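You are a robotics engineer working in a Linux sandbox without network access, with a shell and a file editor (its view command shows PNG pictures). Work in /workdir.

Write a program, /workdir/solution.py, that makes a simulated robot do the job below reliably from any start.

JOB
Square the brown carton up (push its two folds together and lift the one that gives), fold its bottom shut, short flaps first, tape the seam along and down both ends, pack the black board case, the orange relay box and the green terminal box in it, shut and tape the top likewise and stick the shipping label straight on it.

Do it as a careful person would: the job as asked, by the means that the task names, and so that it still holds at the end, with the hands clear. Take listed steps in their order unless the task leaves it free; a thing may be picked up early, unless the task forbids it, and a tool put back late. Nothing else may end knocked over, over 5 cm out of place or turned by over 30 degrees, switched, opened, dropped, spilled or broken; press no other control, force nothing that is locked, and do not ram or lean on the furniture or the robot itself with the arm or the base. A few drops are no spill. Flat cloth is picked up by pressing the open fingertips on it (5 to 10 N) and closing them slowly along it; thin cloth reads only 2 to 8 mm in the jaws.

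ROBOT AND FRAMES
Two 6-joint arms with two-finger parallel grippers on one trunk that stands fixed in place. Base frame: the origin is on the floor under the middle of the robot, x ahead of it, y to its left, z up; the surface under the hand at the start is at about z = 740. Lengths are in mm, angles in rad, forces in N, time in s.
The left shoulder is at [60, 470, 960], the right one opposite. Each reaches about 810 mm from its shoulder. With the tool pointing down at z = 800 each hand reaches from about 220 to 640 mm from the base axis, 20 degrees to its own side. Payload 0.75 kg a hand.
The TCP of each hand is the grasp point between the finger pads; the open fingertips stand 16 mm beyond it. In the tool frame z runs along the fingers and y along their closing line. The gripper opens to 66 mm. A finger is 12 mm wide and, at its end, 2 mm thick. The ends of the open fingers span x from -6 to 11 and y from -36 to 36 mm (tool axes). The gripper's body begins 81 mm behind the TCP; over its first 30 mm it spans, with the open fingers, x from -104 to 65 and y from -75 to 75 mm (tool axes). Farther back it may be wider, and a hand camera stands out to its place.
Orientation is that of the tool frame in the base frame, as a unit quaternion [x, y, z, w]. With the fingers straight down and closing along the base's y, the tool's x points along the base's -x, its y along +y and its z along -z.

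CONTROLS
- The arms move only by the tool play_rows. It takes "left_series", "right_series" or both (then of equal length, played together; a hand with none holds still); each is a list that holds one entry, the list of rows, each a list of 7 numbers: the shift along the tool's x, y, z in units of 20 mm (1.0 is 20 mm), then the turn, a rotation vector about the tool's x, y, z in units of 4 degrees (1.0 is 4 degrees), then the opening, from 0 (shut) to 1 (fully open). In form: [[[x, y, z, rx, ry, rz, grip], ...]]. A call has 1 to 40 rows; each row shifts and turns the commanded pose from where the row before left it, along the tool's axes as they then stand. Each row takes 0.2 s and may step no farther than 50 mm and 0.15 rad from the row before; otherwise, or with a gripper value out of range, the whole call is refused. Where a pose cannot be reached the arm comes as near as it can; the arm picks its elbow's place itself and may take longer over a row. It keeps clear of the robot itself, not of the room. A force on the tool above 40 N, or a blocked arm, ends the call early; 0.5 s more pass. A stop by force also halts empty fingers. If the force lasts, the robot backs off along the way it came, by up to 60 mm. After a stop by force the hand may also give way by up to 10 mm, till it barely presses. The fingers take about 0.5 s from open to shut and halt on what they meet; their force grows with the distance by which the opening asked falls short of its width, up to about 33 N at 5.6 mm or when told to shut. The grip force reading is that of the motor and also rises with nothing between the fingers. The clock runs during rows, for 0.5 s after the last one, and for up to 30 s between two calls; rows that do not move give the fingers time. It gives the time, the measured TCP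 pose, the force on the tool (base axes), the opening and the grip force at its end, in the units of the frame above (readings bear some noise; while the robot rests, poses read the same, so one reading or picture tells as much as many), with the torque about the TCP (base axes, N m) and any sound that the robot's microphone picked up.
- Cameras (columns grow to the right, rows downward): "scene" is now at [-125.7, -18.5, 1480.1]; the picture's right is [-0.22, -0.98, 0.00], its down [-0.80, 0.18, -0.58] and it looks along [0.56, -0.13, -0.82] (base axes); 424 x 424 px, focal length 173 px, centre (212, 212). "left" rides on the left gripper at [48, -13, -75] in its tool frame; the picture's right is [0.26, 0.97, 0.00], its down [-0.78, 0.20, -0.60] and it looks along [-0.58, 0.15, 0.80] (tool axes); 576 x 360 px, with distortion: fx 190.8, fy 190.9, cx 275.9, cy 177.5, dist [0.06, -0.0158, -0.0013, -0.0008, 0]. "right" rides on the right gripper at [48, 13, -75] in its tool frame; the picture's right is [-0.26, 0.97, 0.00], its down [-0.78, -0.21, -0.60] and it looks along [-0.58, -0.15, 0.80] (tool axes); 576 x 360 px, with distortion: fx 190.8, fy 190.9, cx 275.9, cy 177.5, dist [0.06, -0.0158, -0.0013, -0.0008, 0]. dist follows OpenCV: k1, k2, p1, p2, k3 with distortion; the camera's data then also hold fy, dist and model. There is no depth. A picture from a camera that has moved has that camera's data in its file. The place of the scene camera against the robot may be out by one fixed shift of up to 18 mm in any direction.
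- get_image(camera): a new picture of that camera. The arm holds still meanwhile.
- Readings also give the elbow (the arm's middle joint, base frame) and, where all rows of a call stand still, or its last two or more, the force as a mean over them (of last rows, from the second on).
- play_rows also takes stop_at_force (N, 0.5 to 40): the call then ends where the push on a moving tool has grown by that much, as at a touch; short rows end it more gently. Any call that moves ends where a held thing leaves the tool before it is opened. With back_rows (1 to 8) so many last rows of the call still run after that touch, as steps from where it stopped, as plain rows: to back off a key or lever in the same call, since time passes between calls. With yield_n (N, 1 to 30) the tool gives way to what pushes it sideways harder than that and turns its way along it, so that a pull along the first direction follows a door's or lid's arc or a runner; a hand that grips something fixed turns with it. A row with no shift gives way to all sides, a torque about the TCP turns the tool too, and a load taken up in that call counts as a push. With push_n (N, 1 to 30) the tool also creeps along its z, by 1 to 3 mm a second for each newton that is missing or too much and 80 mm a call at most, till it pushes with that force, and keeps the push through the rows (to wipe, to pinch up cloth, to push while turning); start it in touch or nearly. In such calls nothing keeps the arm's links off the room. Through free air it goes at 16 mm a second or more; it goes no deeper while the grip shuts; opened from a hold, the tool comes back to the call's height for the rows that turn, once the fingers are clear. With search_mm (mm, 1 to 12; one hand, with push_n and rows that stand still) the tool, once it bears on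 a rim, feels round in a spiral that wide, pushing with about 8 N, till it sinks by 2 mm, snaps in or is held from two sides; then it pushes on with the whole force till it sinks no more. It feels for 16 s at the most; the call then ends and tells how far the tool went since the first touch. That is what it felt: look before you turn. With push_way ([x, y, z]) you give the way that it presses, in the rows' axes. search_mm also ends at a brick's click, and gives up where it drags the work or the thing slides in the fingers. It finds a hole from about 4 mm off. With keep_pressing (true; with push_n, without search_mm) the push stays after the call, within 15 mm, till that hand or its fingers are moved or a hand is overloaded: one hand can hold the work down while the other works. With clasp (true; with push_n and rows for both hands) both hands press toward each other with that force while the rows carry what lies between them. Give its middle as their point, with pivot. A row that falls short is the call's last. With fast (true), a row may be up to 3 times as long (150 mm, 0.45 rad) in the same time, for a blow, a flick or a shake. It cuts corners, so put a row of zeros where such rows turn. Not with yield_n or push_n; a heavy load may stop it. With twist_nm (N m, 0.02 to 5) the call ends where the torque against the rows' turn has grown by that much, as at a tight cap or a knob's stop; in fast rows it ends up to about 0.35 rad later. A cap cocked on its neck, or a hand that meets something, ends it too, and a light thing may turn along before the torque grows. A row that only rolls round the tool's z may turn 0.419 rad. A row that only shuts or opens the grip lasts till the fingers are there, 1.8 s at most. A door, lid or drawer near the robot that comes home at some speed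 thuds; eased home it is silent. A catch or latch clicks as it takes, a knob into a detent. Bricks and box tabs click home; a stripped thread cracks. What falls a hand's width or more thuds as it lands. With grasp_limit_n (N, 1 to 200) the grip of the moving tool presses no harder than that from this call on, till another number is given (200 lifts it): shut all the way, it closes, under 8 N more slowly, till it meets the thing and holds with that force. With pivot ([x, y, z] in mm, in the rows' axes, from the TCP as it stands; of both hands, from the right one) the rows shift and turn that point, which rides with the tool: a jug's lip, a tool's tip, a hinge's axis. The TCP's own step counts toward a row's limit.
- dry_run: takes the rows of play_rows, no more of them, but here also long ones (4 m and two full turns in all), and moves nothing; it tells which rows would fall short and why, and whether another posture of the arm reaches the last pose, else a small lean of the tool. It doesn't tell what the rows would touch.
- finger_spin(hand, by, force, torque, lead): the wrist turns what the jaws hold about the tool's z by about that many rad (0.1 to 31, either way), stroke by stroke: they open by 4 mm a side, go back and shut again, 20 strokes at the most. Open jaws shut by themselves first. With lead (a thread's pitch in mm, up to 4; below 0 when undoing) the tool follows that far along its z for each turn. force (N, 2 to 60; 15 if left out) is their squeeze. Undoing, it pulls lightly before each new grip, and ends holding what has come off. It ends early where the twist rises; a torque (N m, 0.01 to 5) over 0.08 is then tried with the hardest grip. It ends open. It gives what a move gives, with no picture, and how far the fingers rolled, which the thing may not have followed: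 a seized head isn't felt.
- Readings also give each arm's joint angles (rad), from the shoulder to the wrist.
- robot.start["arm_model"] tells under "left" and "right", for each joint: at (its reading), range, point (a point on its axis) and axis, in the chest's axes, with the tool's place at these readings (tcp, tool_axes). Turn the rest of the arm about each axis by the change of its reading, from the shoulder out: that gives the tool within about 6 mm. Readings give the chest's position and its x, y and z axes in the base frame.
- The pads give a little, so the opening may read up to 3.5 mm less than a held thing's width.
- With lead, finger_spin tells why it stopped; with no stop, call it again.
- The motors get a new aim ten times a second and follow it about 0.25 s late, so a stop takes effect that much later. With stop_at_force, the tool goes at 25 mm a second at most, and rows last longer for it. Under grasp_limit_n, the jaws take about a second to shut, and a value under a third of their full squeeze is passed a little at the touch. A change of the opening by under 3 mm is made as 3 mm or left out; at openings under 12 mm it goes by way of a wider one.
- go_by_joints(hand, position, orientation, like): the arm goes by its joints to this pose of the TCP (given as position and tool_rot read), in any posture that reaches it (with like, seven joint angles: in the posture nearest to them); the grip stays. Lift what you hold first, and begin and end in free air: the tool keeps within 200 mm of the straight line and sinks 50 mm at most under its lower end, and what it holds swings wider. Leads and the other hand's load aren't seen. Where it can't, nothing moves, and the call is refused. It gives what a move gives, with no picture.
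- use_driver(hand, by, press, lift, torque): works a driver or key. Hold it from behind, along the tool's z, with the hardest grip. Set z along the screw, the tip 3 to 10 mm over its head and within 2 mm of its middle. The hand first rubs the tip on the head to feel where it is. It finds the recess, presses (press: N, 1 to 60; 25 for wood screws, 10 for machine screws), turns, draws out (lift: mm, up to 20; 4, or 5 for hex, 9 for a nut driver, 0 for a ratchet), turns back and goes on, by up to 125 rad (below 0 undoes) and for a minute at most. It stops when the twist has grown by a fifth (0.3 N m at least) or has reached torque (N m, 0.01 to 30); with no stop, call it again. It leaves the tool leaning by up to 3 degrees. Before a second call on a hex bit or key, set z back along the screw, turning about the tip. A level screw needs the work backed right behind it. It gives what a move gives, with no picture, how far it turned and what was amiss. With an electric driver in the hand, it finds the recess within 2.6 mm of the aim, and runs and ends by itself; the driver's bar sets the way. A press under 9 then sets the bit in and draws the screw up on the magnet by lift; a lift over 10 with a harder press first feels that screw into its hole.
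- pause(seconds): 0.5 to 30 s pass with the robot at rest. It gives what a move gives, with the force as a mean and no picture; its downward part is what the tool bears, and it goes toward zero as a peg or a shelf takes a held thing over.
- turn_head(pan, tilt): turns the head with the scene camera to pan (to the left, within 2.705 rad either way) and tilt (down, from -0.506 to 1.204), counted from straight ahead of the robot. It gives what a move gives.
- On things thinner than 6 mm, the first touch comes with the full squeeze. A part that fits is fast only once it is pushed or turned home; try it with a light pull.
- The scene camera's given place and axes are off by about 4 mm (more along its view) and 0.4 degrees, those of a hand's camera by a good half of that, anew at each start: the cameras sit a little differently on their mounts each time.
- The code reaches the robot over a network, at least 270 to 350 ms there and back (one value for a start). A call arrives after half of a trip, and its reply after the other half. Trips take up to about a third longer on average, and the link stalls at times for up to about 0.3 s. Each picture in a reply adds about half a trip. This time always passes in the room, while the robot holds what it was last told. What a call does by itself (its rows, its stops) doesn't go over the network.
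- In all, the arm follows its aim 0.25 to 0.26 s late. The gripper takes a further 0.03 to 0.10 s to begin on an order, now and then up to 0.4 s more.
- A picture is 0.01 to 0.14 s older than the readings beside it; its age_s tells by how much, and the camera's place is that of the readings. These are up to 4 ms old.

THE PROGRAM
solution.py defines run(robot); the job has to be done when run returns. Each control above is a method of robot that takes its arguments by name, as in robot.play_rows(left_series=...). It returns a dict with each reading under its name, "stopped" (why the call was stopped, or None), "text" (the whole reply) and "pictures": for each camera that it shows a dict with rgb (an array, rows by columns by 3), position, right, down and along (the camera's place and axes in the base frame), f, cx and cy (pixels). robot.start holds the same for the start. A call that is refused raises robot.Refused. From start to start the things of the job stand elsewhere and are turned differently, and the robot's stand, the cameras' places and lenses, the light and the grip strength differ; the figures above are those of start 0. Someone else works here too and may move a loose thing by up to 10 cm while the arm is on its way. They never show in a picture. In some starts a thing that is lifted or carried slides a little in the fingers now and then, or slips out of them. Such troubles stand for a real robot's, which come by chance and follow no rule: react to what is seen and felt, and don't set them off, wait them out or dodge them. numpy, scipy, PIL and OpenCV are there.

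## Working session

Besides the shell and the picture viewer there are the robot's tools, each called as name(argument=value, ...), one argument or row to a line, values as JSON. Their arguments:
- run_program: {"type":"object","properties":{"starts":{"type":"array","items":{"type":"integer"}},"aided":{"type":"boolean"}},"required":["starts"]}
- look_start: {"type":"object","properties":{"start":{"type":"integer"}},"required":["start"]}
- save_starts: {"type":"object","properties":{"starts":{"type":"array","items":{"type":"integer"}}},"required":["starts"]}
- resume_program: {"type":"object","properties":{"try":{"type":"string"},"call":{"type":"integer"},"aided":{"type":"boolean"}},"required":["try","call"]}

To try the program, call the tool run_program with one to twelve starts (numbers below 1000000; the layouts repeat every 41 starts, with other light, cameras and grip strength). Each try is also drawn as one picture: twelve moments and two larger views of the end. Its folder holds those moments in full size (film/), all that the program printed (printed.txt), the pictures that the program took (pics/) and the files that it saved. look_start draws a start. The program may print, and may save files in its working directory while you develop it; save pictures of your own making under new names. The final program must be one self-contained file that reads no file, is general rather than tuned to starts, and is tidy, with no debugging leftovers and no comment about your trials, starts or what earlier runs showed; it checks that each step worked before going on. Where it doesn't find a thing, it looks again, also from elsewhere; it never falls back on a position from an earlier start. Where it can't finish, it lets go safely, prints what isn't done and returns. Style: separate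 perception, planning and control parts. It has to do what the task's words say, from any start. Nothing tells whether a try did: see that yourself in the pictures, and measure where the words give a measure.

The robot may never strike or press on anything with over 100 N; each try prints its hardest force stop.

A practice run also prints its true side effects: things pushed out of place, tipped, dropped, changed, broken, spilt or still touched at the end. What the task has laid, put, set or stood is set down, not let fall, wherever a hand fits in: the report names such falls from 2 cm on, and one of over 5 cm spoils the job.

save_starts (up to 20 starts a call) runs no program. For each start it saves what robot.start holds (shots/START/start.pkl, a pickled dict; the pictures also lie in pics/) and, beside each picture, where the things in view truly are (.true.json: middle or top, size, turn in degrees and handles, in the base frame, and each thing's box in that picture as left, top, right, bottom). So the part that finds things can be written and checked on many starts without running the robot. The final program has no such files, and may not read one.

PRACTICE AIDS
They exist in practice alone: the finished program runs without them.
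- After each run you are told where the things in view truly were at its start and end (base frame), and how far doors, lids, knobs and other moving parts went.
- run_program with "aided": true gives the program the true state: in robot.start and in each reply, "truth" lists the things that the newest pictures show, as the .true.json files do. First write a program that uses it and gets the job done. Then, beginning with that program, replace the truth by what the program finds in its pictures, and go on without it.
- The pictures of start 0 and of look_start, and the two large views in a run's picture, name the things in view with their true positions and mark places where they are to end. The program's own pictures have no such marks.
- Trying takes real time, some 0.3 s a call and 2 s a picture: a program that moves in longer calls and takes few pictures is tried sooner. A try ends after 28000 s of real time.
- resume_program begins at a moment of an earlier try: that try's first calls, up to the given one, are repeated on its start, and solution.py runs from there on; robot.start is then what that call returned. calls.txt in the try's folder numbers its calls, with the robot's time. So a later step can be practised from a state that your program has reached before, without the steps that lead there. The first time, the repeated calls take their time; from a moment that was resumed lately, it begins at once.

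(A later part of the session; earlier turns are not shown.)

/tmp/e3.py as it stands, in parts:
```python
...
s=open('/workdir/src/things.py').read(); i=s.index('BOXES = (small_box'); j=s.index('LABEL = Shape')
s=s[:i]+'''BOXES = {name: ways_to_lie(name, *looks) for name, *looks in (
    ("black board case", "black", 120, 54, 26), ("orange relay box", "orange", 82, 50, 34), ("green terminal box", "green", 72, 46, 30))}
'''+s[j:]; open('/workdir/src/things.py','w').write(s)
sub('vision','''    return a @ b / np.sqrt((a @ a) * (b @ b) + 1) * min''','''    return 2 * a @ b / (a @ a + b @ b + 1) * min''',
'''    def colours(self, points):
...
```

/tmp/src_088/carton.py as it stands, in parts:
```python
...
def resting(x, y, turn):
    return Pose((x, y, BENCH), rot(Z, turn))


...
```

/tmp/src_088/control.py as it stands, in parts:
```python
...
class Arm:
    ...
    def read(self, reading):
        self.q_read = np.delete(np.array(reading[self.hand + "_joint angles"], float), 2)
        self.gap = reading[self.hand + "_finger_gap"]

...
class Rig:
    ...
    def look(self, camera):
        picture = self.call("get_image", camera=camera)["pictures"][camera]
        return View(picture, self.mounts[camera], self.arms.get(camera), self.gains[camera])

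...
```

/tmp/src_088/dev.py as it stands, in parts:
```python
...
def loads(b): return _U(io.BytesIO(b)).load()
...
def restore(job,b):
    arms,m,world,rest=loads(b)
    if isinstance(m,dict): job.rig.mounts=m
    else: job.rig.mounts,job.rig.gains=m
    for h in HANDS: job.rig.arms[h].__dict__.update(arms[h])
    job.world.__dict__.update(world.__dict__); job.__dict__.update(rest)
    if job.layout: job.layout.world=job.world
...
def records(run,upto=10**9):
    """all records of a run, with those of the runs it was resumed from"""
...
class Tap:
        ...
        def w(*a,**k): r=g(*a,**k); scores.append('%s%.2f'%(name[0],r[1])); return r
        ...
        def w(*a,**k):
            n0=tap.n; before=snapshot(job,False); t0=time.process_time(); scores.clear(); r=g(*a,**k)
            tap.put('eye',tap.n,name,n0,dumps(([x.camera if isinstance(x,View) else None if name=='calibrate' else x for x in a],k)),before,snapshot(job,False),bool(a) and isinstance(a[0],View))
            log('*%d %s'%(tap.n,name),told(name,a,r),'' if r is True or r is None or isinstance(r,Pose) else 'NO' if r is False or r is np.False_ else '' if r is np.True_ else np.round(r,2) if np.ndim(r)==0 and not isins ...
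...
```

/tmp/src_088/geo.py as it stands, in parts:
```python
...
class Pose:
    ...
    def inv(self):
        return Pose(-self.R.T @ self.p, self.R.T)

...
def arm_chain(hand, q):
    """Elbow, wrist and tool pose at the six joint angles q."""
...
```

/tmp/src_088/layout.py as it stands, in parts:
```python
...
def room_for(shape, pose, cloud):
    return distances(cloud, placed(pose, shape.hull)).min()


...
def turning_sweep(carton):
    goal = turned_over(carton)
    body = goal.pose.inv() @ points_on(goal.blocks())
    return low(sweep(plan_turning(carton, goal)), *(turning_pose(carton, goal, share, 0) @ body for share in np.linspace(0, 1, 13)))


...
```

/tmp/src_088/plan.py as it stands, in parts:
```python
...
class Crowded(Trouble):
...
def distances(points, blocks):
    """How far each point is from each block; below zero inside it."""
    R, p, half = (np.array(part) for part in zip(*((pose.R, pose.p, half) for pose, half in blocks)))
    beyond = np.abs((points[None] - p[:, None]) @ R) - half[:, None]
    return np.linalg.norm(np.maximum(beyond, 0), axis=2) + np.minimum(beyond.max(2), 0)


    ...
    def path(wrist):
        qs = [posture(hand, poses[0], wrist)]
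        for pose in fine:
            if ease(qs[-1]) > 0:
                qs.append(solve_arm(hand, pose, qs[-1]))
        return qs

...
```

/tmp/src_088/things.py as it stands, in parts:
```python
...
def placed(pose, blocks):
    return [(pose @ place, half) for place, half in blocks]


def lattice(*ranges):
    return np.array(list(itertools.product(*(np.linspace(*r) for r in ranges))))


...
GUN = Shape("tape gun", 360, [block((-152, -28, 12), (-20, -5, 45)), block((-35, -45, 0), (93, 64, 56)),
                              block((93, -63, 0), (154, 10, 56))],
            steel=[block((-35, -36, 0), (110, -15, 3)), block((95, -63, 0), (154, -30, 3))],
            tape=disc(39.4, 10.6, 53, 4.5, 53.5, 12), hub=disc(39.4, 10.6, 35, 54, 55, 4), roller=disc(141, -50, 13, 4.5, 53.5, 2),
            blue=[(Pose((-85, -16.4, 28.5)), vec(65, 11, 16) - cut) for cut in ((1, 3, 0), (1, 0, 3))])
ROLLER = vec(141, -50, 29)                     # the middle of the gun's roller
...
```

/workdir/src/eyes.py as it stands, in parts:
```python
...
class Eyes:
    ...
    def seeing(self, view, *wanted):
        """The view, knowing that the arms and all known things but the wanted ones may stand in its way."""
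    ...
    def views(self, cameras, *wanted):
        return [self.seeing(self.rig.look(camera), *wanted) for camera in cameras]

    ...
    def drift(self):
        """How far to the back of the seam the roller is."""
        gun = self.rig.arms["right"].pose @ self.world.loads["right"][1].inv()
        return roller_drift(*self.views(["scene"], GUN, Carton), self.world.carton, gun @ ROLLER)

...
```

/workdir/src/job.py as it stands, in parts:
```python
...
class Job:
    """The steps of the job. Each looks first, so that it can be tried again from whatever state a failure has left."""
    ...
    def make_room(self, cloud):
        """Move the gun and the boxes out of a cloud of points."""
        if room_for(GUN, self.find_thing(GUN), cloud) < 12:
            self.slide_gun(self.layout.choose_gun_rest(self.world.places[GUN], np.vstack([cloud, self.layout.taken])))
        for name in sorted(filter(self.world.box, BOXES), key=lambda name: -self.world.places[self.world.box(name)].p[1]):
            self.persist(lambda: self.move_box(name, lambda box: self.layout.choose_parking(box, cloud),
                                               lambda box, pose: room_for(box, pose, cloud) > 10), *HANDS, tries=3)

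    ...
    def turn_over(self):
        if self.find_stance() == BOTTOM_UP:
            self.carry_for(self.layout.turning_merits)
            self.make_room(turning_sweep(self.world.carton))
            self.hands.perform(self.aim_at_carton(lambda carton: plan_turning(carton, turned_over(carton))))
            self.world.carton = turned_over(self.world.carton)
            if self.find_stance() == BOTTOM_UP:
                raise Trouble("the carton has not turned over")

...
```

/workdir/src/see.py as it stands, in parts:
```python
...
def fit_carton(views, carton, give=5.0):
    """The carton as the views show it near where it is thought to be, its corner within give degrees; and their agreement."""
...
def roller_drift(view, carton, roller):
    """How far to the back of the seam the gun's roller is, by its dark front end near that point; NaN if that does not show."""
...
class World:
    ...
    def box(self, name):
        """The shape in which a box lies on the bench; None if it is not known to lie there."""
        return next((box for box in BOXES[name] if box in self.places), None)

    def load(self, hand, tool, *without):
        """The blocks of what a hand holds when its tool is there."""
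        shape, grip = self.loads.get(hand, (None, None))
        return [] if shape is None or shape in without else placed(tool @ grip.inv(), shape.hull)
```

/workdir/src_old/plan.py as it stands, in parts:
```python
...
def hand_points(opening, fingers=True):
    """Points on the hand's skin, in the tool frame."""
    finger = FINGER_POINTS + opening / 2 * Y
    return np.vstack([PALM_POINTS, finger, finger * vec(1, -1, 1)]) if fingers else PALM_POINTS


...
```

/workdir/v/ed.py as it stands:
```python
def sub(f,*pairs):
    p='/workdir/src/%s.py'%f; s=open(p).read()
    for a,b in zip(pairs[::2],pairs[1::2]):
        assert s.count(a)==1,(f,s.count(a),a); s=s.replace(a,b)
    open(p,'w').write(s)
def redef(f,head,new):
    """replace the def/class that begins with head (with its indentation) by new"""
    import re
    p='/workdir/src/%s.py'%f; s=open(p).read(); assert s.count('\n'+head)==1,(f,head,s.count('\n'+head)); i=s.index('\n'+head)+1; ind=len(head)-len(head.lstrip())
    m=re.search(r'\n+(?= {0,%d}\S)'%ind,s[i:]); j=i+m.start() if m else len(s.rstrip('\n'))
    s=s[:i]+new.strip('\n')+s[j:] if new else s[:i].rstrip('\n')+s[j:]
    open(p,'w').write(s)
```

View /workdir/v/a.png

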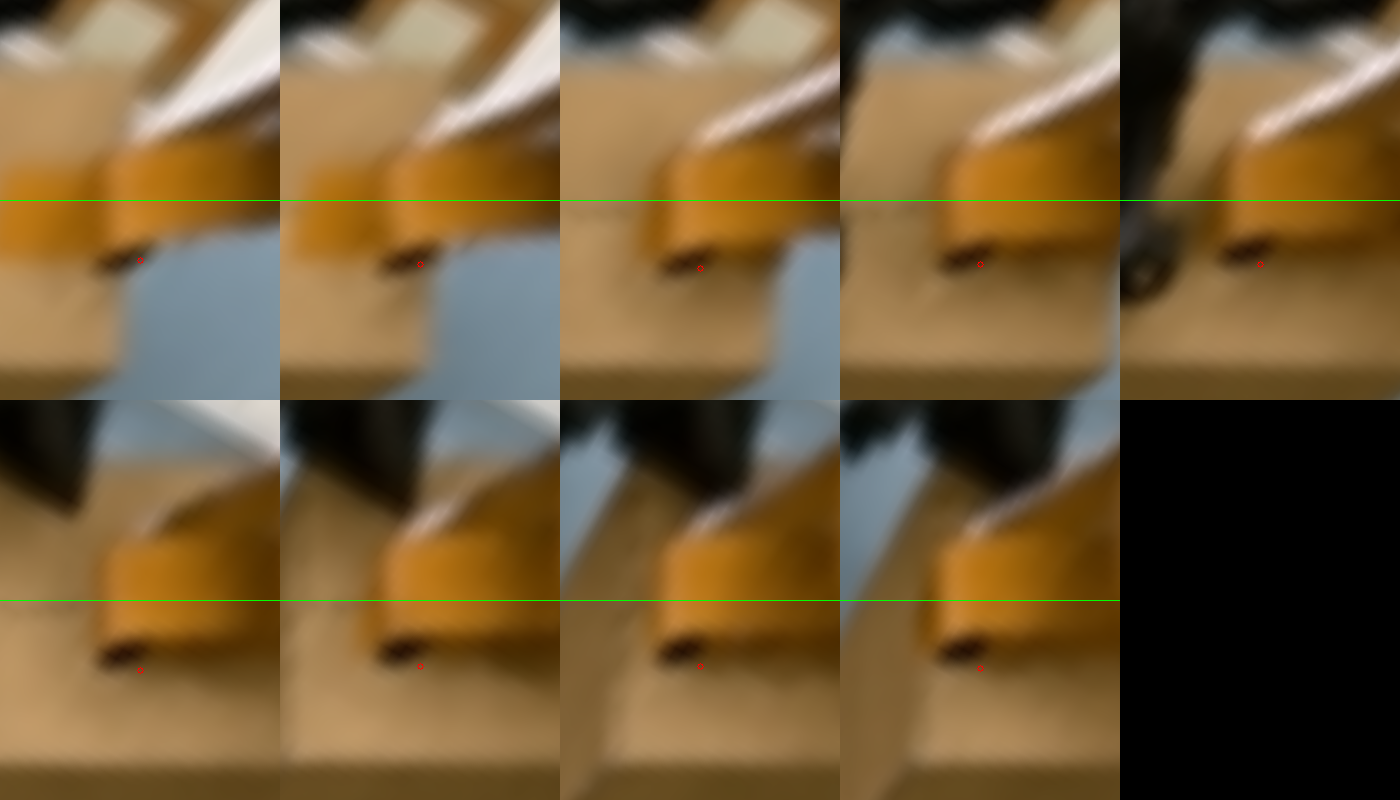

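```bash
cd /workdir && cat > /tmp/e2.py <<'E'
import sys; sys.path.insert(0,'/workdir/v')
from ed import *
sub('eyes','''        gun = self.rig.arms["right"].pose @ self.world.loads["right"][1].inv()
        return roller_drift(*self.views(["scene"], GUN, Carton), self.world.carton, gun @ ROLLER)''','''        view, gun = self.rig.look("scene"), self.rig.arms["right"].pose @ self.world.loads["right"][1].inv()
        carton, _ = fit_carton([self.seeing(view, Carton)], self.world.carton, 2)
        return roller_drift(self.seeing(view, GUN, Carton), carton, gun @ ROLLER)''')
E
python3 /tmp/e2.py; cat src/body.py; sed -n 1,50p src/layout.py; sed -n '/def turning_merits/,/def label_merits/p' src/layout.py; sed -n '/def make_room/,/def grasp_gun/p' src/job.py; grep -n "def hand_points" -A14 src/plan.py; python3 v/show.py 088_start23 3 1 329 330 331 2>&1 | tail -3
```

```text
# ---------------------------------------------------------------- models: the robot's body
OPEN = 66.0                                    # the gripper's widest opening
FINGER_POINTS = np.vstack([lattice((-back, fore, 2), (0, thick, 2), (z, z, 1)) for z, back, fore, thick in
                           ((16, 4, 8, 2), (-4, 11, 15, 8), (-24, 18, 22, 14), (-45, 25, 30, 20), (-68, 25, 28, 24))])
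PALM_POINTS = np.vstack([lattice((-20, 20, 2), (-75, 75, 7), (-81, -105, 2)),        # the fingers' rail
                         lattice((45, 68, 2), (-28, 28, 3), (-72, -95, 2)),          # the camera
                         lattice((-104, -40, 3), (-25, 25, 2), (-90, -150, 3)),      # the bracket behind
                         lattice((-32, 32, 2), (-32, 32, 2), (-130, -220, 4))])      # the wrist
HAND_BLOCKS = [block((-20, -75, -105), (68, 75, -78)), block((-104, -32, -225), (32, 32, -90))]
CAMERA = {hand: Pose((48, 13 * s, -75), axes(vec(-0.58, -0.15 * s, 0.8), x=vec(-0.26 * s, 0.97, 0)))
          for hand, s in SENSE.items()}


def hand_points(opening):
    """Points on the hand's skin, in the tool frame."""
    finger = FINGER_POINTS + opening / 2 * Y
    return np.vstack([PALM_POINTS, finger, finger * vec(1, -1, 1)])


def finger_blocks(tool, opening):
    return [(tool @ Pose((2, side * (opening / 2 + thick / 2), z)), vec(wide, thick / 2 + 1, long)) for side in (-1, 1)
            for z, long, wide, thick in ((6, 11, 12, 8), (-17, 12, 19, 16), (-55, 26, 27, 28))]


def arm_blocks(hand, q, opening):
    """Blocks that hold a whole arm."""
    elbow, wrist, tool = arm_chain(hand, q)
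    blocks = finger_blocks(tool, opening) + [(tool @ pose, half) for pose, half in HAND_BLOCKS]
    for a, b in ((SHOULDER[hand], elbow), (elbow, wrist)):
        blocks.append((Pose((a + b) / 2, axes(b - a, x=vec(0.6, 0.7, 0.1))), vec(38, 38, np.linalg.norm(b - a) / 2 + 20)))
    return blocks
# ---------------------------------------------------------------- planning: where things go
# Places (x, y, turn) at which both arms work best; the nearest one that this bench has room for is taken.
FLAT_SPOT, WORK_SPOT, PACK_SPOT = vec(405, -130, -68), vec(385, -160, -65), vec(385, -255, -110)
SHARED_SPOT, GUN_SPOT = vec(335, -35, 155), vec(460, -600, 0)
TURNING_SHIFT = vec(5, -45, -8)
ROOM_FOR_BOXES = 420                           # the bench that is wanted left of the flat carton's place
GUN_POINTS = GUN_GRIP.inv() @ points_on(GUN.hull)


def around(place, xs, ys, turns, best=np.zeros(3)):
    """Places on a lattice of steps from this one, those nearest to the best step first."""
    steps = lattice(xs, ys, turns)
    return place + steps[np.argsort(np.linalg.norm((steps - best) * vec(1, 1, 2), axis=1), kind="stable")]


def low(*clouds):
    """Those points that are low enough to meet a thing on the bench."""
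    cloud = np.vstack(clouds)
    return cloud[cloud[:, 2] < BENCH + 110]


def room_for(shape, pose, cloud):
    return distances(cloud, placed(pose, shape.hull)).min()


def squaring_sweep(flat, work):
    lying, standing = squared(flat), Carton(work, BOTTOM_UP, 88)
    body = lying.pose.inv() @ points_on(lying.blocks())
    return low(sweep(Squaring(flat).plan()), points_on(flat.blocks()),
               *(pose @ body for pose in standing_poses(lying, standing, np.linspace(0, 1, 6), 0)))


def shifting_sweep(carton, start, end):
    return low(*(points_on(carton.but(place=place).blocks()) for place in np.linspace(start, end, 9)))


def turned_over(carton):
    return Carton(carton.place + TURNING_SHIFT, UPRIGHT, 90)


def turning_sweep(carton):
    goal = turned_over(carton)
    body = goal.pose.inv() @ points_on(goal.blocks())
    return low(sweep(plan_turning(carton, goal)), *(turning_pose(carton, goal, share, 0) @ body for share in np.linspace(0, 1, 13)))


def handing_sweep(box):
    pose = resting(*SHARED_SPOT)
    return low(sweep(plan_picking("right", box, pose, packing_grip(box, -1))), pose @ points_on(box.hull))

    def turning_merits(self, carton):
        plan = plan_turning(carton, turned_over(carton))
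        yield 200 * ease_of(plan)
        yield distances(sweep(plan), FURNITURE[1:]).min() - 4
        yield distances(turning_sweep(carton), self.fixed).min() + 8

    def label_merits(self, carton):
    def make_room(self, cloud):
        """Move the gun and the boxes out of a cloud of points."""
        if room_for(GUN, self.find_thing(GUN), cloud) < 12:
            self.slide_gun(self.layout.choose_gun_rest(self.world.places[GUN], np.vstack([cloud, self.layout.taken])))
        for name in sorted(filter(self.world.box, BOXES), key=lambda name: -self.world.places[self.world.box(name)].p[1]):
            self.persist(lambda: self.move_box(name, lambda box: self.layout.choose_parking(box, cloud),
                                               lambda box, pose: room_for(box, pose, cloud) > 10), *HANDS, tries=3)

    def grasp_gun(self, planner):
[329, 330, 331]
```

View /workdir/v/a.png

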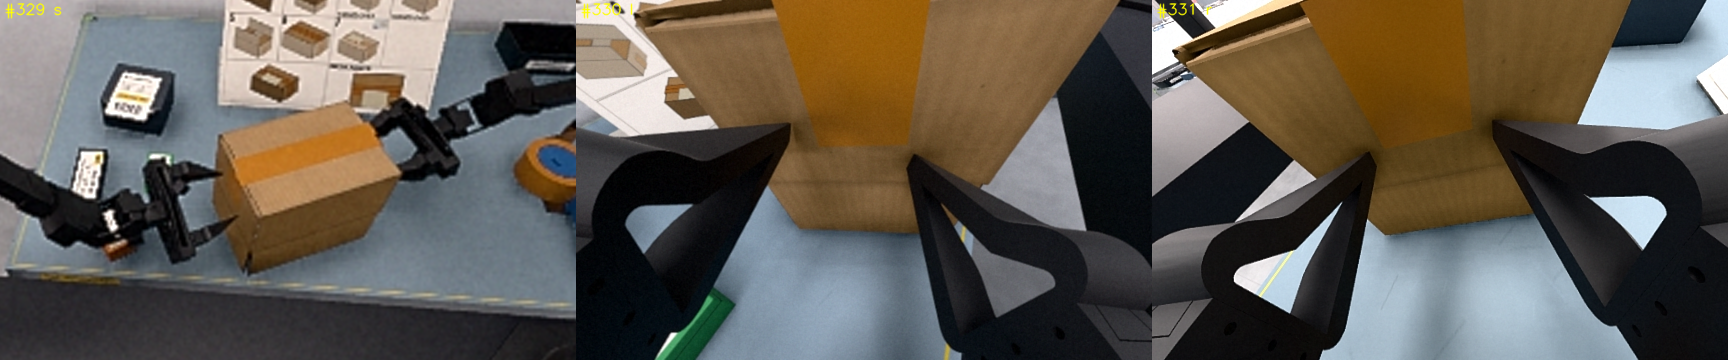

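```bash
cd /workdir && cat > /tmp/a8.py <<'E'
import sys; sys.path.insert(0,'/workdir/v')
from lib import *
for r in records('088_start23'):
    if r[0]=='start': start=r[2]
    if r[0]=='eye' and r[1] in(317,322,344):
        job=Job(types.SimpleNamespace(start=start)); restore(job,r[6]); W=job.world; b=W.box('orange relay box'); cloud=turning_sweep(W.carton)
        d=distances(cloud,placed(W.places[b],b.hull)); print(r[1],'room',d.min(),cloud[d.argmin()],'true',room_for(b,resting(297,143,33),cloud))
    if r[0]=='call' and r[1] in(324,325,328,351,355,356):
        job.left.read(r[4]); t=[t for t in r[4]['truth'] if 'orange' in t['name']][0]; P=resting(*t['centre'][:2],t['yaw']); tool=job.left.pose
        print(r[1],(tool.inv()@(P@lattice((-41,41,2),(-25,25,2),(34,34,1)))).round().tolist(), 'model dist %.0f'%room_for(b,P,tool@hand_points(66)), 'wrist',(tool.inv()@arm_chain('left',job.left.q)[1]).round())
    if r[1]>360: break
E
python3 /tmp/a8.py; grep -n "def sweep" -A16 src/plan.py; grep -n "def distances" -A10 src/*.py | head -14
```

```text
317 room 16.728682131470578 [305.2 123.8 790.7] true 8.984761487812364
322 room 16.074005574956622 [249.  130.6 780.4] true 8.205476273326113
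324 [[-148.0, -51.0, -159.0], [-139.0, -59.0, -111.0], [-117.0, 25.0, -152.0], [-108.0, 16.0, -103.0]] model dist 9 wrist [   0.    0. -200.]
325 [[-148.0, -50.0, -160.0], [-140.0, -59.0, -112.0], [-116.0, 25.0, -152.0], [-108.0, 17.0, -104.0]] model dist 9 wrist [   0.    0. -200.]
328 [[-149.0, -51.0, -161.0], [-140.0, -59.0, -112.0], [-118.0, 24.0, -153.0], [-109.0, 16.0, -105.0]] model dist 10 wrist [   0.    0. -200.]
344 room 16.277107752852018 [318.7  97.4 783.9] true 10.068333910270418
351 [[-147.0, -57.0, -148.0], [-137.0, -62.0, -100.0], [-117.0, 19.0, -146.0], [-107.0, 14.0, -97.0]] model dist 11 wrist [   0.   -0. -200.]
355 [[-147.0, -56.0, -148.0], [-137.0, -61.0, -99.0], [-117.0, 20.0, -146.0], [-106.0, 15.0, -97.0]] model dist 11 wrist [   0.    0. -200.]
356 [[-148.0, -56.0, -148.0], [-138.0, -62.0, -99.0], [-117.0, 20.0, -145.0], [-107.0, 14.0, -96.0]] model dist 11 wrist [   0.    0. -200.]
225:def sweep(plan, load=np.zeros((0, 3))):
226-    """The points that the hands pass in a plan, with a load in the right one."""
227-    cloud = []
228-    for hand in HANDS:
229-        way = course(plan, hand)
230-        for (a, _), (b, opening) in zip(way[:1] + way, way):
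231-            skin = np.vstack([hand_points(opening)] + [load] * (hand == "right"))
232-            cloud += [pose @ skin for pose in between(a, b, 30, 12)]
233-    return np.vstack(cloud)
src/plan.py:34:def distances(points, blocks):
src/plan.py-35-    """How far each point is from each block; below zero inside it."""
src/plan.py-36-    R, p, half = (np.array(part) for part in zip(*((pose.R, pose.p, half) for pose, half in blocks)))
src/plan.py-37-    beyond = np.abs((points[None] - p[:, None]) @ R) - half[:, None]
src/plan.py-38-    return np.linalg.norm(np.maximum(beyond, 0), axis=2) + np.minimum(beyond.max(2), 0)
src/plan.py-39-
src/plan.py-40-
src/plan.py-41-def clearances(hand, q, skin, blocks):
src/plan.py-42-    """How far each block is from the forearm and from the skin, which are points in the tool frame."""
src/plan.py-43-    elbow, wrist, tool = arm_chain(hand, q)
src/plan.py-44-    points = np.vstack([tool @ skin, np.linspace(elbow, wrist, 7)])
```

```bash
cd /workdir && python3 - <<'E'
import sys; sys.path.insert(0,'/workdir/v')
from ed import *
sub('job','self.make_room(turning_sweep(self.world.carton))','self.make_room(turning_sweep(self.world.carton) - 10 * Z)')
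E
./lg 88_27 1 2000 2>/dev/null | grep -E "^@|Trouble|share|layout" | cut -c1-150 | head -90; ./lg 88_27 285 310 2>/dev/null | grep -v "auto pic" | cut -c1-190
```

```text
@1 find the other things (#42, 111 s, cpu 8)
* layout (390 -210 -68) (385 -190 -59) (385 -255 -110)
@2 square the carton up (#49, 111 s, cpu 16)
@3 stand it bottom up (#173, 422 s, cpu 33)
@4 fold its bottom shut (#188, 455 s, cpu 34)
*225 share scene lit card 1.0
*237 share scene lit card 1.0
@5 tape its bottom (#237, 560 s, cpu 36)
! Trouble: the carton has slipped away
@5 tape its bottom (#321, 780 s, cpu 41)
*357 share scene lit card 1.0
! Trouble: the carton has slipped away
@5 tape its bottom (#454, 1087 s, cpu 49)
*491 share scene lit card 1.0
*591 share scene tape 1.0
*594 share left tape 1.0
*599 share right tape 1.0
@6 turn it over (#599, 1426 s, cpu 58)
*603 share scene lit tape 1.0
*675 share scene lit tape 0.0
@7 open it wide (#675, 1608 s, cpu 66)
@8 pack the black board case (#705, 1676 s, cpu 67)
*757 share right black 0.04
@9 pack the orange relay box (#758, 1786 s, cpu 69)
*803 share right orange 0.02
@10 pack the green terminal box (#804, 1892 s, cpu 72)
*851 share right green 0.04
@11 fold its top shut (#852, 1995 s, cpu 74)
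*900 share scene lit card 1.0
*915 share scene lit card 1.0
@12 tape its top (#915, 2125 s, cpu 77)
*1033 share scene tape 0.57
*1036 share left tape 1.0
*1047 share right tape 1.0
*1060 share scene lit card 1.0
*1171 share scene tape 0.57
*1174 share left tape 1.0
*1179 share right tape 1.0
*1192 share scene lit card 1.0
*1307 share scene tape 0.57
*1310 share left tape 1.0
*1321 share right tape 1.0
! Trouble: the tape does not cover the seam and both ends
@12 tape its top (#1325, 3024 s, cpu 97)
*1336 share scene lit card 1.0
! Trouble: a move ended early: it was out of reach
@12 tape its top (#1468, 3308 s, cpu 103)
*1479 share scene lit card 1.0
! Trouble: a move ended early: it was out of reach
@12 tape its top (#1625, 3618 s, cpu 111)
*1639 share scene lit card 1.0
*1738 share scene tape 1.0
*1741 share left tape 1.0
*1746 share right tape 1.0
@13 put the tape gun back (#1746, 3907 s, cpu 119)
@14 stick the label on (#1763, 3944 s, cpu 121)
*1766 share scene print 0.0
*1781 share left print 1.0
*1816 share scene print 0.89
@15 clear the hands (#1816, 4088 s, cpu 123)
@end (#1816, 4088 s, cpu 123)
13:06:06
== 088_start27
!#285 L(350 -136 930) e(1 -3 -1)1 F(0 1 23) R(479 -351 1102) e(4 -5 -3)4 F(2 -1 6) g20.7 heard: snap, rip
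!#286 L(350 -136 930) e(1 -4 -0)1 F(-4 9 21) R(482 -354 1090) e(4 -1 -0)1 F(5 -4 9) g20.7 heard: rip
!#287 L(350 -136 930) e(1 -4 -0)1 F(-4 7 22) R(465 -325 1090) e(2 -0 -0)1 F(10 -4 2) g20.7 heard: rip
!#288 L(350 -137 931) e(1 -4 0)1 F(-4 7 22) R(452 -300 1091) e(3 -2 1)1 F(10 -0 3) g20.7 heard: rip
!#289 L(350 -137 930) e(1 -4 -1)1 F(-3 6 22) R(436 -270 1091) e(2 -1 -0)0 F(5 -4 1) g20.7 heard: rip
#290 L(327 -90 984) e(-1 -2 2)0 |carton (303 -216 864) y-63 t90
#291 scene
*291 carton bu (371 -179 -63) a87 (90 90 90 90) err(-1 5 0 -0) a88 f0.94
#292 L(327 -89 983) e(-0 -1 1)0
#293 L(393 -88 958) e(-2 1 -0)0
#294 L(394 -89 956) e(-0 -0 -2)0
#295 L(396 -89 964) e(1 -0 5)1
#296 L(394 -87 954) e(-1 2 -5)1
#297 L(395 -87 928) e(0 1 -0)0
#298 L(396 -90 928) e(1 -1 -1)1 F(-4 3 27)
!#299 L(396 -91 928) e(1 -2 -1)1 F(-4 6 27) R(419 -240 1090) e(4 -1 -1)1 F(-0 -10 6) g20.7 heard: rip, rip
!#300 L(396 -91 928) e(2 -2 -1)1 F(-5 6 28) R(407 -216 1090) e(5 -2 1)1 F(1 -11 7) g20.7 |carton (306 -214 864) y-63 t90 heard: rip
!#301 L(396 -92 928) e(1 -3 -0)1 F(-4 6 28) R(394 -193 1088) e(3 -1 -2)1 F(-0 -12 5) g20.7 |carton (283 -197 864) y-72 t90 heard: rip
#302 L(393 -93 926) e(-1 -4 -3)1 F(-5 4 27) R(381 -174 1082) e(-3 6 -6)3 F(-2 -10 5) g20.8 |carton (242 -158 859) y-89 t88
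#303 L(395 -92 925) e(-0 -4 -3)1 F(1 -2 27) R(285 10 1111) e(45 -91 106)35 F(-1 -10 2) g20.8
#304 L(394 -92 926) e(-0 -3 -2)1 F(1 -0 28) R(239 101 1013) e(-1 0 8)4 F(1 -11 5) g21.1
#305 right
#306 scene
#307 left BT=5
*307 gun_grip (2 -1 -0)(-2 4 -1) f0.63
#308 scene
*308 carton bu (371 -179 -63) a87 (90 90 90 90) err(52 -19 3 27) a88 NO f0.07 s0.34 f0.30
! at make_stroke:2554 < lay_strips:2536 < tape:2514
! Trouble: the carton has slipped away
#309 R(240 101 1090) e(0 0 -5)2 F(-0 2 -11) g20.7
!#310 R(499 -523 1014) e(17 92 99)39 F(-7 5 -1) g20.7 heard: snap
```

```bash
cd /workdir && python3 v/legs2.py 88 27@5 | cut -c1-120; python3 - <<'E'
import sys,pickle,numpy as np,itertools
sys.path.insert(0,'/workdir/v')
import legs2
for run in('79','88','89'):
  rows=list(legs2.rows(run)); raw={(l['run'],l['n']):l for l in pickle.load(open('/tmp/legs_%s.pkl'%run,'rb'))}
  o=''
  for k,g in itertools.groupby(rows,key=lambda w:(w['run'],w['step'])):
    g=[w for w in g if w['s']>0 and w['pitch']>100][:5]
    if not g: continue
    def piv(w):
        a=raw[w['run'],w['n']]['T']['brown carton front %s flap'%('bottom' if k[1]==5 else 'top')]; return np.r_[a['pivot'][:2],np.degrees(np.arctan(a['axis'][0]/a['axis'][1]))]
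    d=piv(g[-1])-piv(g[0]); o+='%s@%d %.0f,%.0f,%.0f° F%.0f | '%(k[0].split('start')[1],k[1],*d,min(w['F'][0] for w in g))
  print(run,o)
E
./lg 88_27 428 441 2>/dev/null | grep -v "auto pic" | cut -c1-190
```

```text
27 #263 s -48 lat -2.0 z 15.1 pitch  76 tilt 88.2 yaw -5.4 F(  2   3   9) 90.3 90.3 slip( -4  -2  -7) rip
27 #264 s -72 lat -1.7 z 14.8 pitch  63 tilt 87.0 yaw -3.2 F( -3  -5   6) 90.3 90.3 slip( -3  -3  -7) rip
27 #265 s -97 lat -1.6 z 15.9 pitch  63 tilt 86.9 yaw -3.9 F(  5   7   2) 90.3 90.3 slip( -4  -3  -6) rip
27 #285 s -97 lat -0.2 z 14.9 pitch 111 tilt 90.2 yaw -2.1 F( -1   1   6) 90.3 90.3 slip( -3   1  -8) snap, rip
27 #286 s -84 lat -4.9 z 16.0 pitch 116 tilt 90.1 yaw -4.9 F( -6   3   9) 90.3 90.3 slip( -5  -1  -8) rip
27 #287 s -52 lat -8.3 z 15.2 pitch 116 tilt 89.9 yaw -5.5 F( -8   7   2) 90.3 90.3 slip( -5  -1  -7) rip
27 #288 s -24 lat -8.2 z 14.9 pitch 116 tilt 89.9 yaw -5.5 F( -5   9   3) 90.3 90.3 slip( -5  -2  -7) rip
27 #289 s   9 lat -7.7 z 14.9 pitch 116 tilt 89.8 yaw -4.6 F( -6   3   1) 90.3 90.3 slip( -3  -2  -7) rip
27 #299 s  41 lat-10.1 z 15.9 pitch 117 tilt 89.3 yaw -4.4 F( -8  -5   6) 90.2 90.3 slip( -3  -2  -8) rip, rip
27 #300 s  66 lat -9.2 z 14.7 pitch 116 tilt 89.9 yaw -4.9 F(-10  -4   7) 90.2 90.3 slip( -3  -2  -7) rip
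27 #301 s  79 lat -8.3 z 14.2 pitch 117 tilt 89.0 yaw-12.2 F(-11  -4   5) 90.2 90.3 slip( -1  -3  -7) rip
27 #302 s  78 lat-11.1 z 15.3 pitch 114 tilt 89.2 yaw-32.7 F(-10  -2   5) 90.2 90.3 slip( -3  -3  -7) 
27 #303 s  92 lat-13.2 z 15.7 pitch  62 tilt 86.1 yaw-29.5 F(-10  -1   2) 90.2 90.2 slip( -5  -7  -6) 
27 #304 s  87 lat-14.8 z 14.4 pitch  19 tilt 86.1 yaw-24.4 F(-11   1   5) 90.2 90.2 slip( -7  -9  -3) 
27 #379 s -50 lat  3.2 z 15.2 pitch  77 tilt 88.9 yaw -2.2 F(  1   4  12) 90.1 90.2 slip( -2   0  -7) rip
27 #380 s -75 lat  0.2 z 15.7 pitch  63 tilt 87.0 yaw -2.5 F(  0   2   7) 90.2 90.2 slip( -4  -1  -7) rip
27 #381 s -95 lat  1.6 z 15.4 pitch  64 tilt 88.1 yaw -1.6 F(  3   7   4) 90.2 90.3 slip( -3  -0  -7) rip
27 #393 s-111 lat -0.4 z 18.7 pitch 106 tilt 92.1 yaw -6.0 F( -8  11  -6) 90.3 90.3 slip( -6   4  -5) 
27 #394 s-109 lat  1.1 z 19.2 pitch 106 tilt 91.8 yaw -3.9 F( -6  10  -7) 90.3 90.3 slip( -4   4  -6) 
27 #403 s-106 lat -0.3 z 15.0 pitch 109 tilt 91.7 yaw -3.6 F( -3   4   9) 90.3 90.3 slip( -4   3  -7) snap, rip
27 #404 s -86 lat -3.7 z 15.0 pitch 116 tilt 90.8 yaw -5.2 F( -6   3  10) 90.3 90.3 slip( -5   2  -6) rip
27 #405 s -56 lat -9.3 z 15.8 pitch 115 tilt 90.0 yaw -6.5 F(-10   7   4) 90.3 90.3 slip( -5   1  -7) rip
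27 #406 s -23 lat-10.0 z 15.5 pitch 116 tilt 89.2 yaw -5.9 F( -8   7   4) 90.3 90.3 slip( -4   1  -7) rip
27 #407 s   9 lat -9.9 z 14.9 pitch 115 tilt 89.4 yaw -5.8 F( -7   8   1) 90.3 90.3 slip( -4   0  -6) rip
27 #416 s  45 lat-17.0 z 15.0 pitch 116 tilt 89.1 yaw -6.1 F( -5   4   5) 90.3 90.3 slip( -3  -0  -7) 
27 #417 s  76 lat-16.4 z 14.7 pitch 118 tilt 89.8 yaw -6.8 F( -5  -4   6) 90.3 90.3 slip( -4  -0  -7) 
27 #418 s  98 lat-18.5 z 16.0 pitch 118 tilt 90.0 yaw -7.4 F( -8  -3   6) 90.3 90.3 slip( -4  -1  -7) 
27 #420 s  -2 lat-17.7 z 17.6 pitch 109 tilt 88.1 yaw -6.2 F(  1   2 -12) 90.3 90.3 slip( -3  -1  -8) 
27 #425 s  -6 lat-11.0 z 16.6 pitch 107 tilt 90.9 yaw -8.7 F(  0   1   2) 90.2 90.3 slip( -5  -1  -7) 
27 #427 s  -2 lat-10.4 z 14.9 pitch 112 tilt 89.0 yaw -5.6 F( -3   3  11) 90.2 90.3 slip( -2  -3  -9) rip
27 #428 s   4 lat-10.6 z 14.7 pitch 116 tilt 89.2 yaw -6.0 F( -8   2  15) 90.2 90.3 slip( -2  -3  -8) rip
27 #429 s  42 lat-15.9 z 15.2 pitch 116 tilt 89.0 yaw -7.2 F( -5   0   6) 90.2 90.3 slip( -2  -3  -8) 
27 #430 s  62 lat-15.6 z 16.1 pitch 116 tilt 88.9 yaw -7.6 F( -9  -4   8) 90.2 90.3 slip( -3  -4  -8) 
27 #431 s  55 lat-14.8 z 14.9 pitch 114 tilt 87.0 yaw-27.5 F(-10  -2   7) 90.2 90.3 slip( -3  -6  -8) 
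27 #432 s  57 lat-16.9 z 15.8 pitch 113 tilt 86.0 yaw-29.1 F( -9   1   8) 90.2 90.3 slip( -3  -7  -8) 
27 #433 s  82 lat-13.3 z 16.1 pitch  58 tilt 81.1 yaw-21.0 F(-10  -3  -1) 90.2 90.2 slip( -3 -13  -7) 
27 #434 s  81 lat-16.7 z 15.3 pitch  18 tilt 82.0 yaw-13.9 F(-10  -2   4) 90.2 90.2 slip( -7 -16  -3) snap, rip
27 #530 s -49 lat -0.1 z 14.4 pitch  77 tilt 88.8 yaw -4.0 F(  1  -2  10) 90.3 90.3 slip( -4  -0  -7) rip
27 #531 s -73 lat -1.2 z 15.7 pitch  63 tilt 87.1 yaw -3.6 F( -2  -3  10) 90.3 90.3 slip( -4  -2  -7) rip
27 #532 s -95 lat -2.9 z 15.5 pitch  64 tilt 87.1 yaw -4.0 F(  3   5   3) 90.3 90.3 slip( -4  -1  -7) rip
27 #544 s-109 lat  0.2 z 19.1 pitch 107 tilt 92.1 yaw -4.4 F( -7  10  -7) 90.3 90.3 slip( -5   3  -6) 
27 #545 s-108 lat  0.1 z 18.9 pitch 107 tilt 92.0 yaw -5.1 F( -7   9  -7) 90.3 90.3 slip( -6   3  -6) 
27 #554 s-107 lat  0.6 z 14.4 pitch 109 tilt 92.0 yaw -4.1 F( -4   1   9) 90.3 90.3 slip( -4   2  -7) snap, rip
27 #555 s -92 lat -1.8 z 14.8 pitch 115 tilt 91.0 yaw -3.6 F( -7   1   8) 90.3 90.3 slip( -3   2  -6) 
27 #556 s -56 lat -9.5 z 14.3 pitch 114 tilt 90.0 yaw -6.6 F( -9   7   2) 90.3 90.3 slip( -5   0  -6) rip
27 #557 s -23 lat -9.9 z 15.9 pitch 115 tilt 89.4 yaw -5.8 F( -8   7   2) 90.3 90.3 slip( -4  -0  -7) rip
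27 #558 s   6 lat-11.1 z 14.9 pitch 115 tilt 90.0 yaw -7.1 F( -7   7   3) 90.3 90.3 slip( -5  -1  -7) rip
27 #566 s  39 lat-15.4 z 15.1 pitch 115 tilt 89.9 yaw -7.3 F( -5   8   2) 90.3 90.3 slip( -5  -1  -7) 
27 #567 s  70 lat-12.8 z 15.5 pitch 117 tilt 90.0 yaw -6.4 F( -7  -5   5) 90.3 90.3 slip( -4  -1  -7) rip
27 #568 s  96 lat-13.2 z 15.4 pitch 117 tilt 90.1 yaw -6.6 F( -6  -3   7) 90.3 90.3 slip( -4  -1  -7) rip
79 13@5 -1,2,1° F-9 | 13@12 -2,3,0° F-9 | 14@5 3,-6,-1° F-7 | 14@12 0,0,0° F-7 | 15@5 -4,6,1° F-9 | 15@12 -1,3,0° F-9 | 19@5 -4,-1,0° F-8 | 20@5 0,2,0° F-8 | 20@12 -1,3,0° F-9 | 25@5 -3,5,1° F-9 | 25@12 -1,3,0° F-9 | 26@5 -2,5,0° F-11 | 26@12 -2,5,0° F-9 | 27@5 -1,0,0° F-8 | 3@5 0,0,0° F-9 | 31@5 -4,3,1° F-9 | 31@12 0,1,0° F-10 | 36@5 -7,5,1° F-9 | 36@12 -1,2,0° F-9 | 38@5 -4,4,1° F-8 | 38@12 0,0,0° F-10 | 
88 19@5 -4,6,1° F-8 | 19@12 -3,4,0° F-12 | 21@5 -4,8,1° F-10 | 21@12 -3,6,0° F-10 | 22@5 -4,9,1° F-9 | 22@12 -3,9,0° F-12 | 23@5 0,9,0° F-9 | 23@12 -3,8,0° F-10 | 24@5 -12,14,1° F-11 | 24@12 -2,4,-1° F-11 | 27@5 -68,63,27° F-11 | 27@12 -4,6,-0° F-8 | 28@5 -2,7,1° F-8 | 28@12 -4,6,0° F-11 | 29@5 -2,7,1° F-10 | 29@12 -3,7,0° F-10 | 3@5 -1,8,-1° F-13 | 3@12 -3,7,1° F-12 | 30@5 -5,8,0° F-11 | 30@12 -2,6,0° F-10 | 32@5 -10,14,1° F-11 | 32@12 -4,6,0° F-10 | 36@5 -5,10,0° F-9 | 36@12 -2,4,0° F-11 | 
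89 19@5 -3,12,0° F-12 | 
13:06:26
== 088_start27
!#428 L(402 -100 928) e(2 -2 -1)1 F(-4 3 25) R(450 -273 1088) e(5 -6 5)2 F(6 -5 15) g20.5 heard: rip
#429 L(402 -100 928) e(2 -3 -1)1 F(-3 2 26) R(428 -241 1089) e(-2 2 2)1 F(3 -4 6) g20.5
#430 L(402 -101 928) e(2 -3 -0)1 F(-3 3 25) R(419 -223 1090) e(4 -4 2)1 F(1 -10 8) g20.5
#431 L(402 -101 929) e(2 -3 0)1 F(-4 3 26) R(405 -199 1087) e(2 -2 -3)1 F(0 -10 7) g20.5 |carton (269 -190 863) y-79 t89
#432 L(401 -101 929) e(2 -3 1)1 F(-4 3 25) R(401 -191 1087) e(5 -6 -0)1 F(3 -9 8) g20.5 |carton (264 -186 862) y-80 t88 FT=4
#433 L(396 -86 870) e(-4 12 -58)6 F(-3 3 2) R(287 -4 1105) e(51 -87 101)35 F(-1 -11 -1) g20.5 |carton (245 -181 859) y-81 t88 BT=1
!#434 L(395 -86 869) e(-4 12 -60)6 F(-2 3 2) R(239 82 1012) e(4 -1 8)3 F(-0 -10 4) g20.9 heard: snap, rip
#438 right
#439 scene
#440 left
*440 gun_grip (-1 -0 -1)(-1 11 -1) f0.69
#441 scene
*441 carton bu (382 -187 -59) a87 (90 90 90 90) err(61 -15 2 22) a88 NO f0.14 s0.39 f0.35
! at make_stroke:2554 < lay_strips:2536 < tape:2514
! Trouble: the carton has slipped away
```

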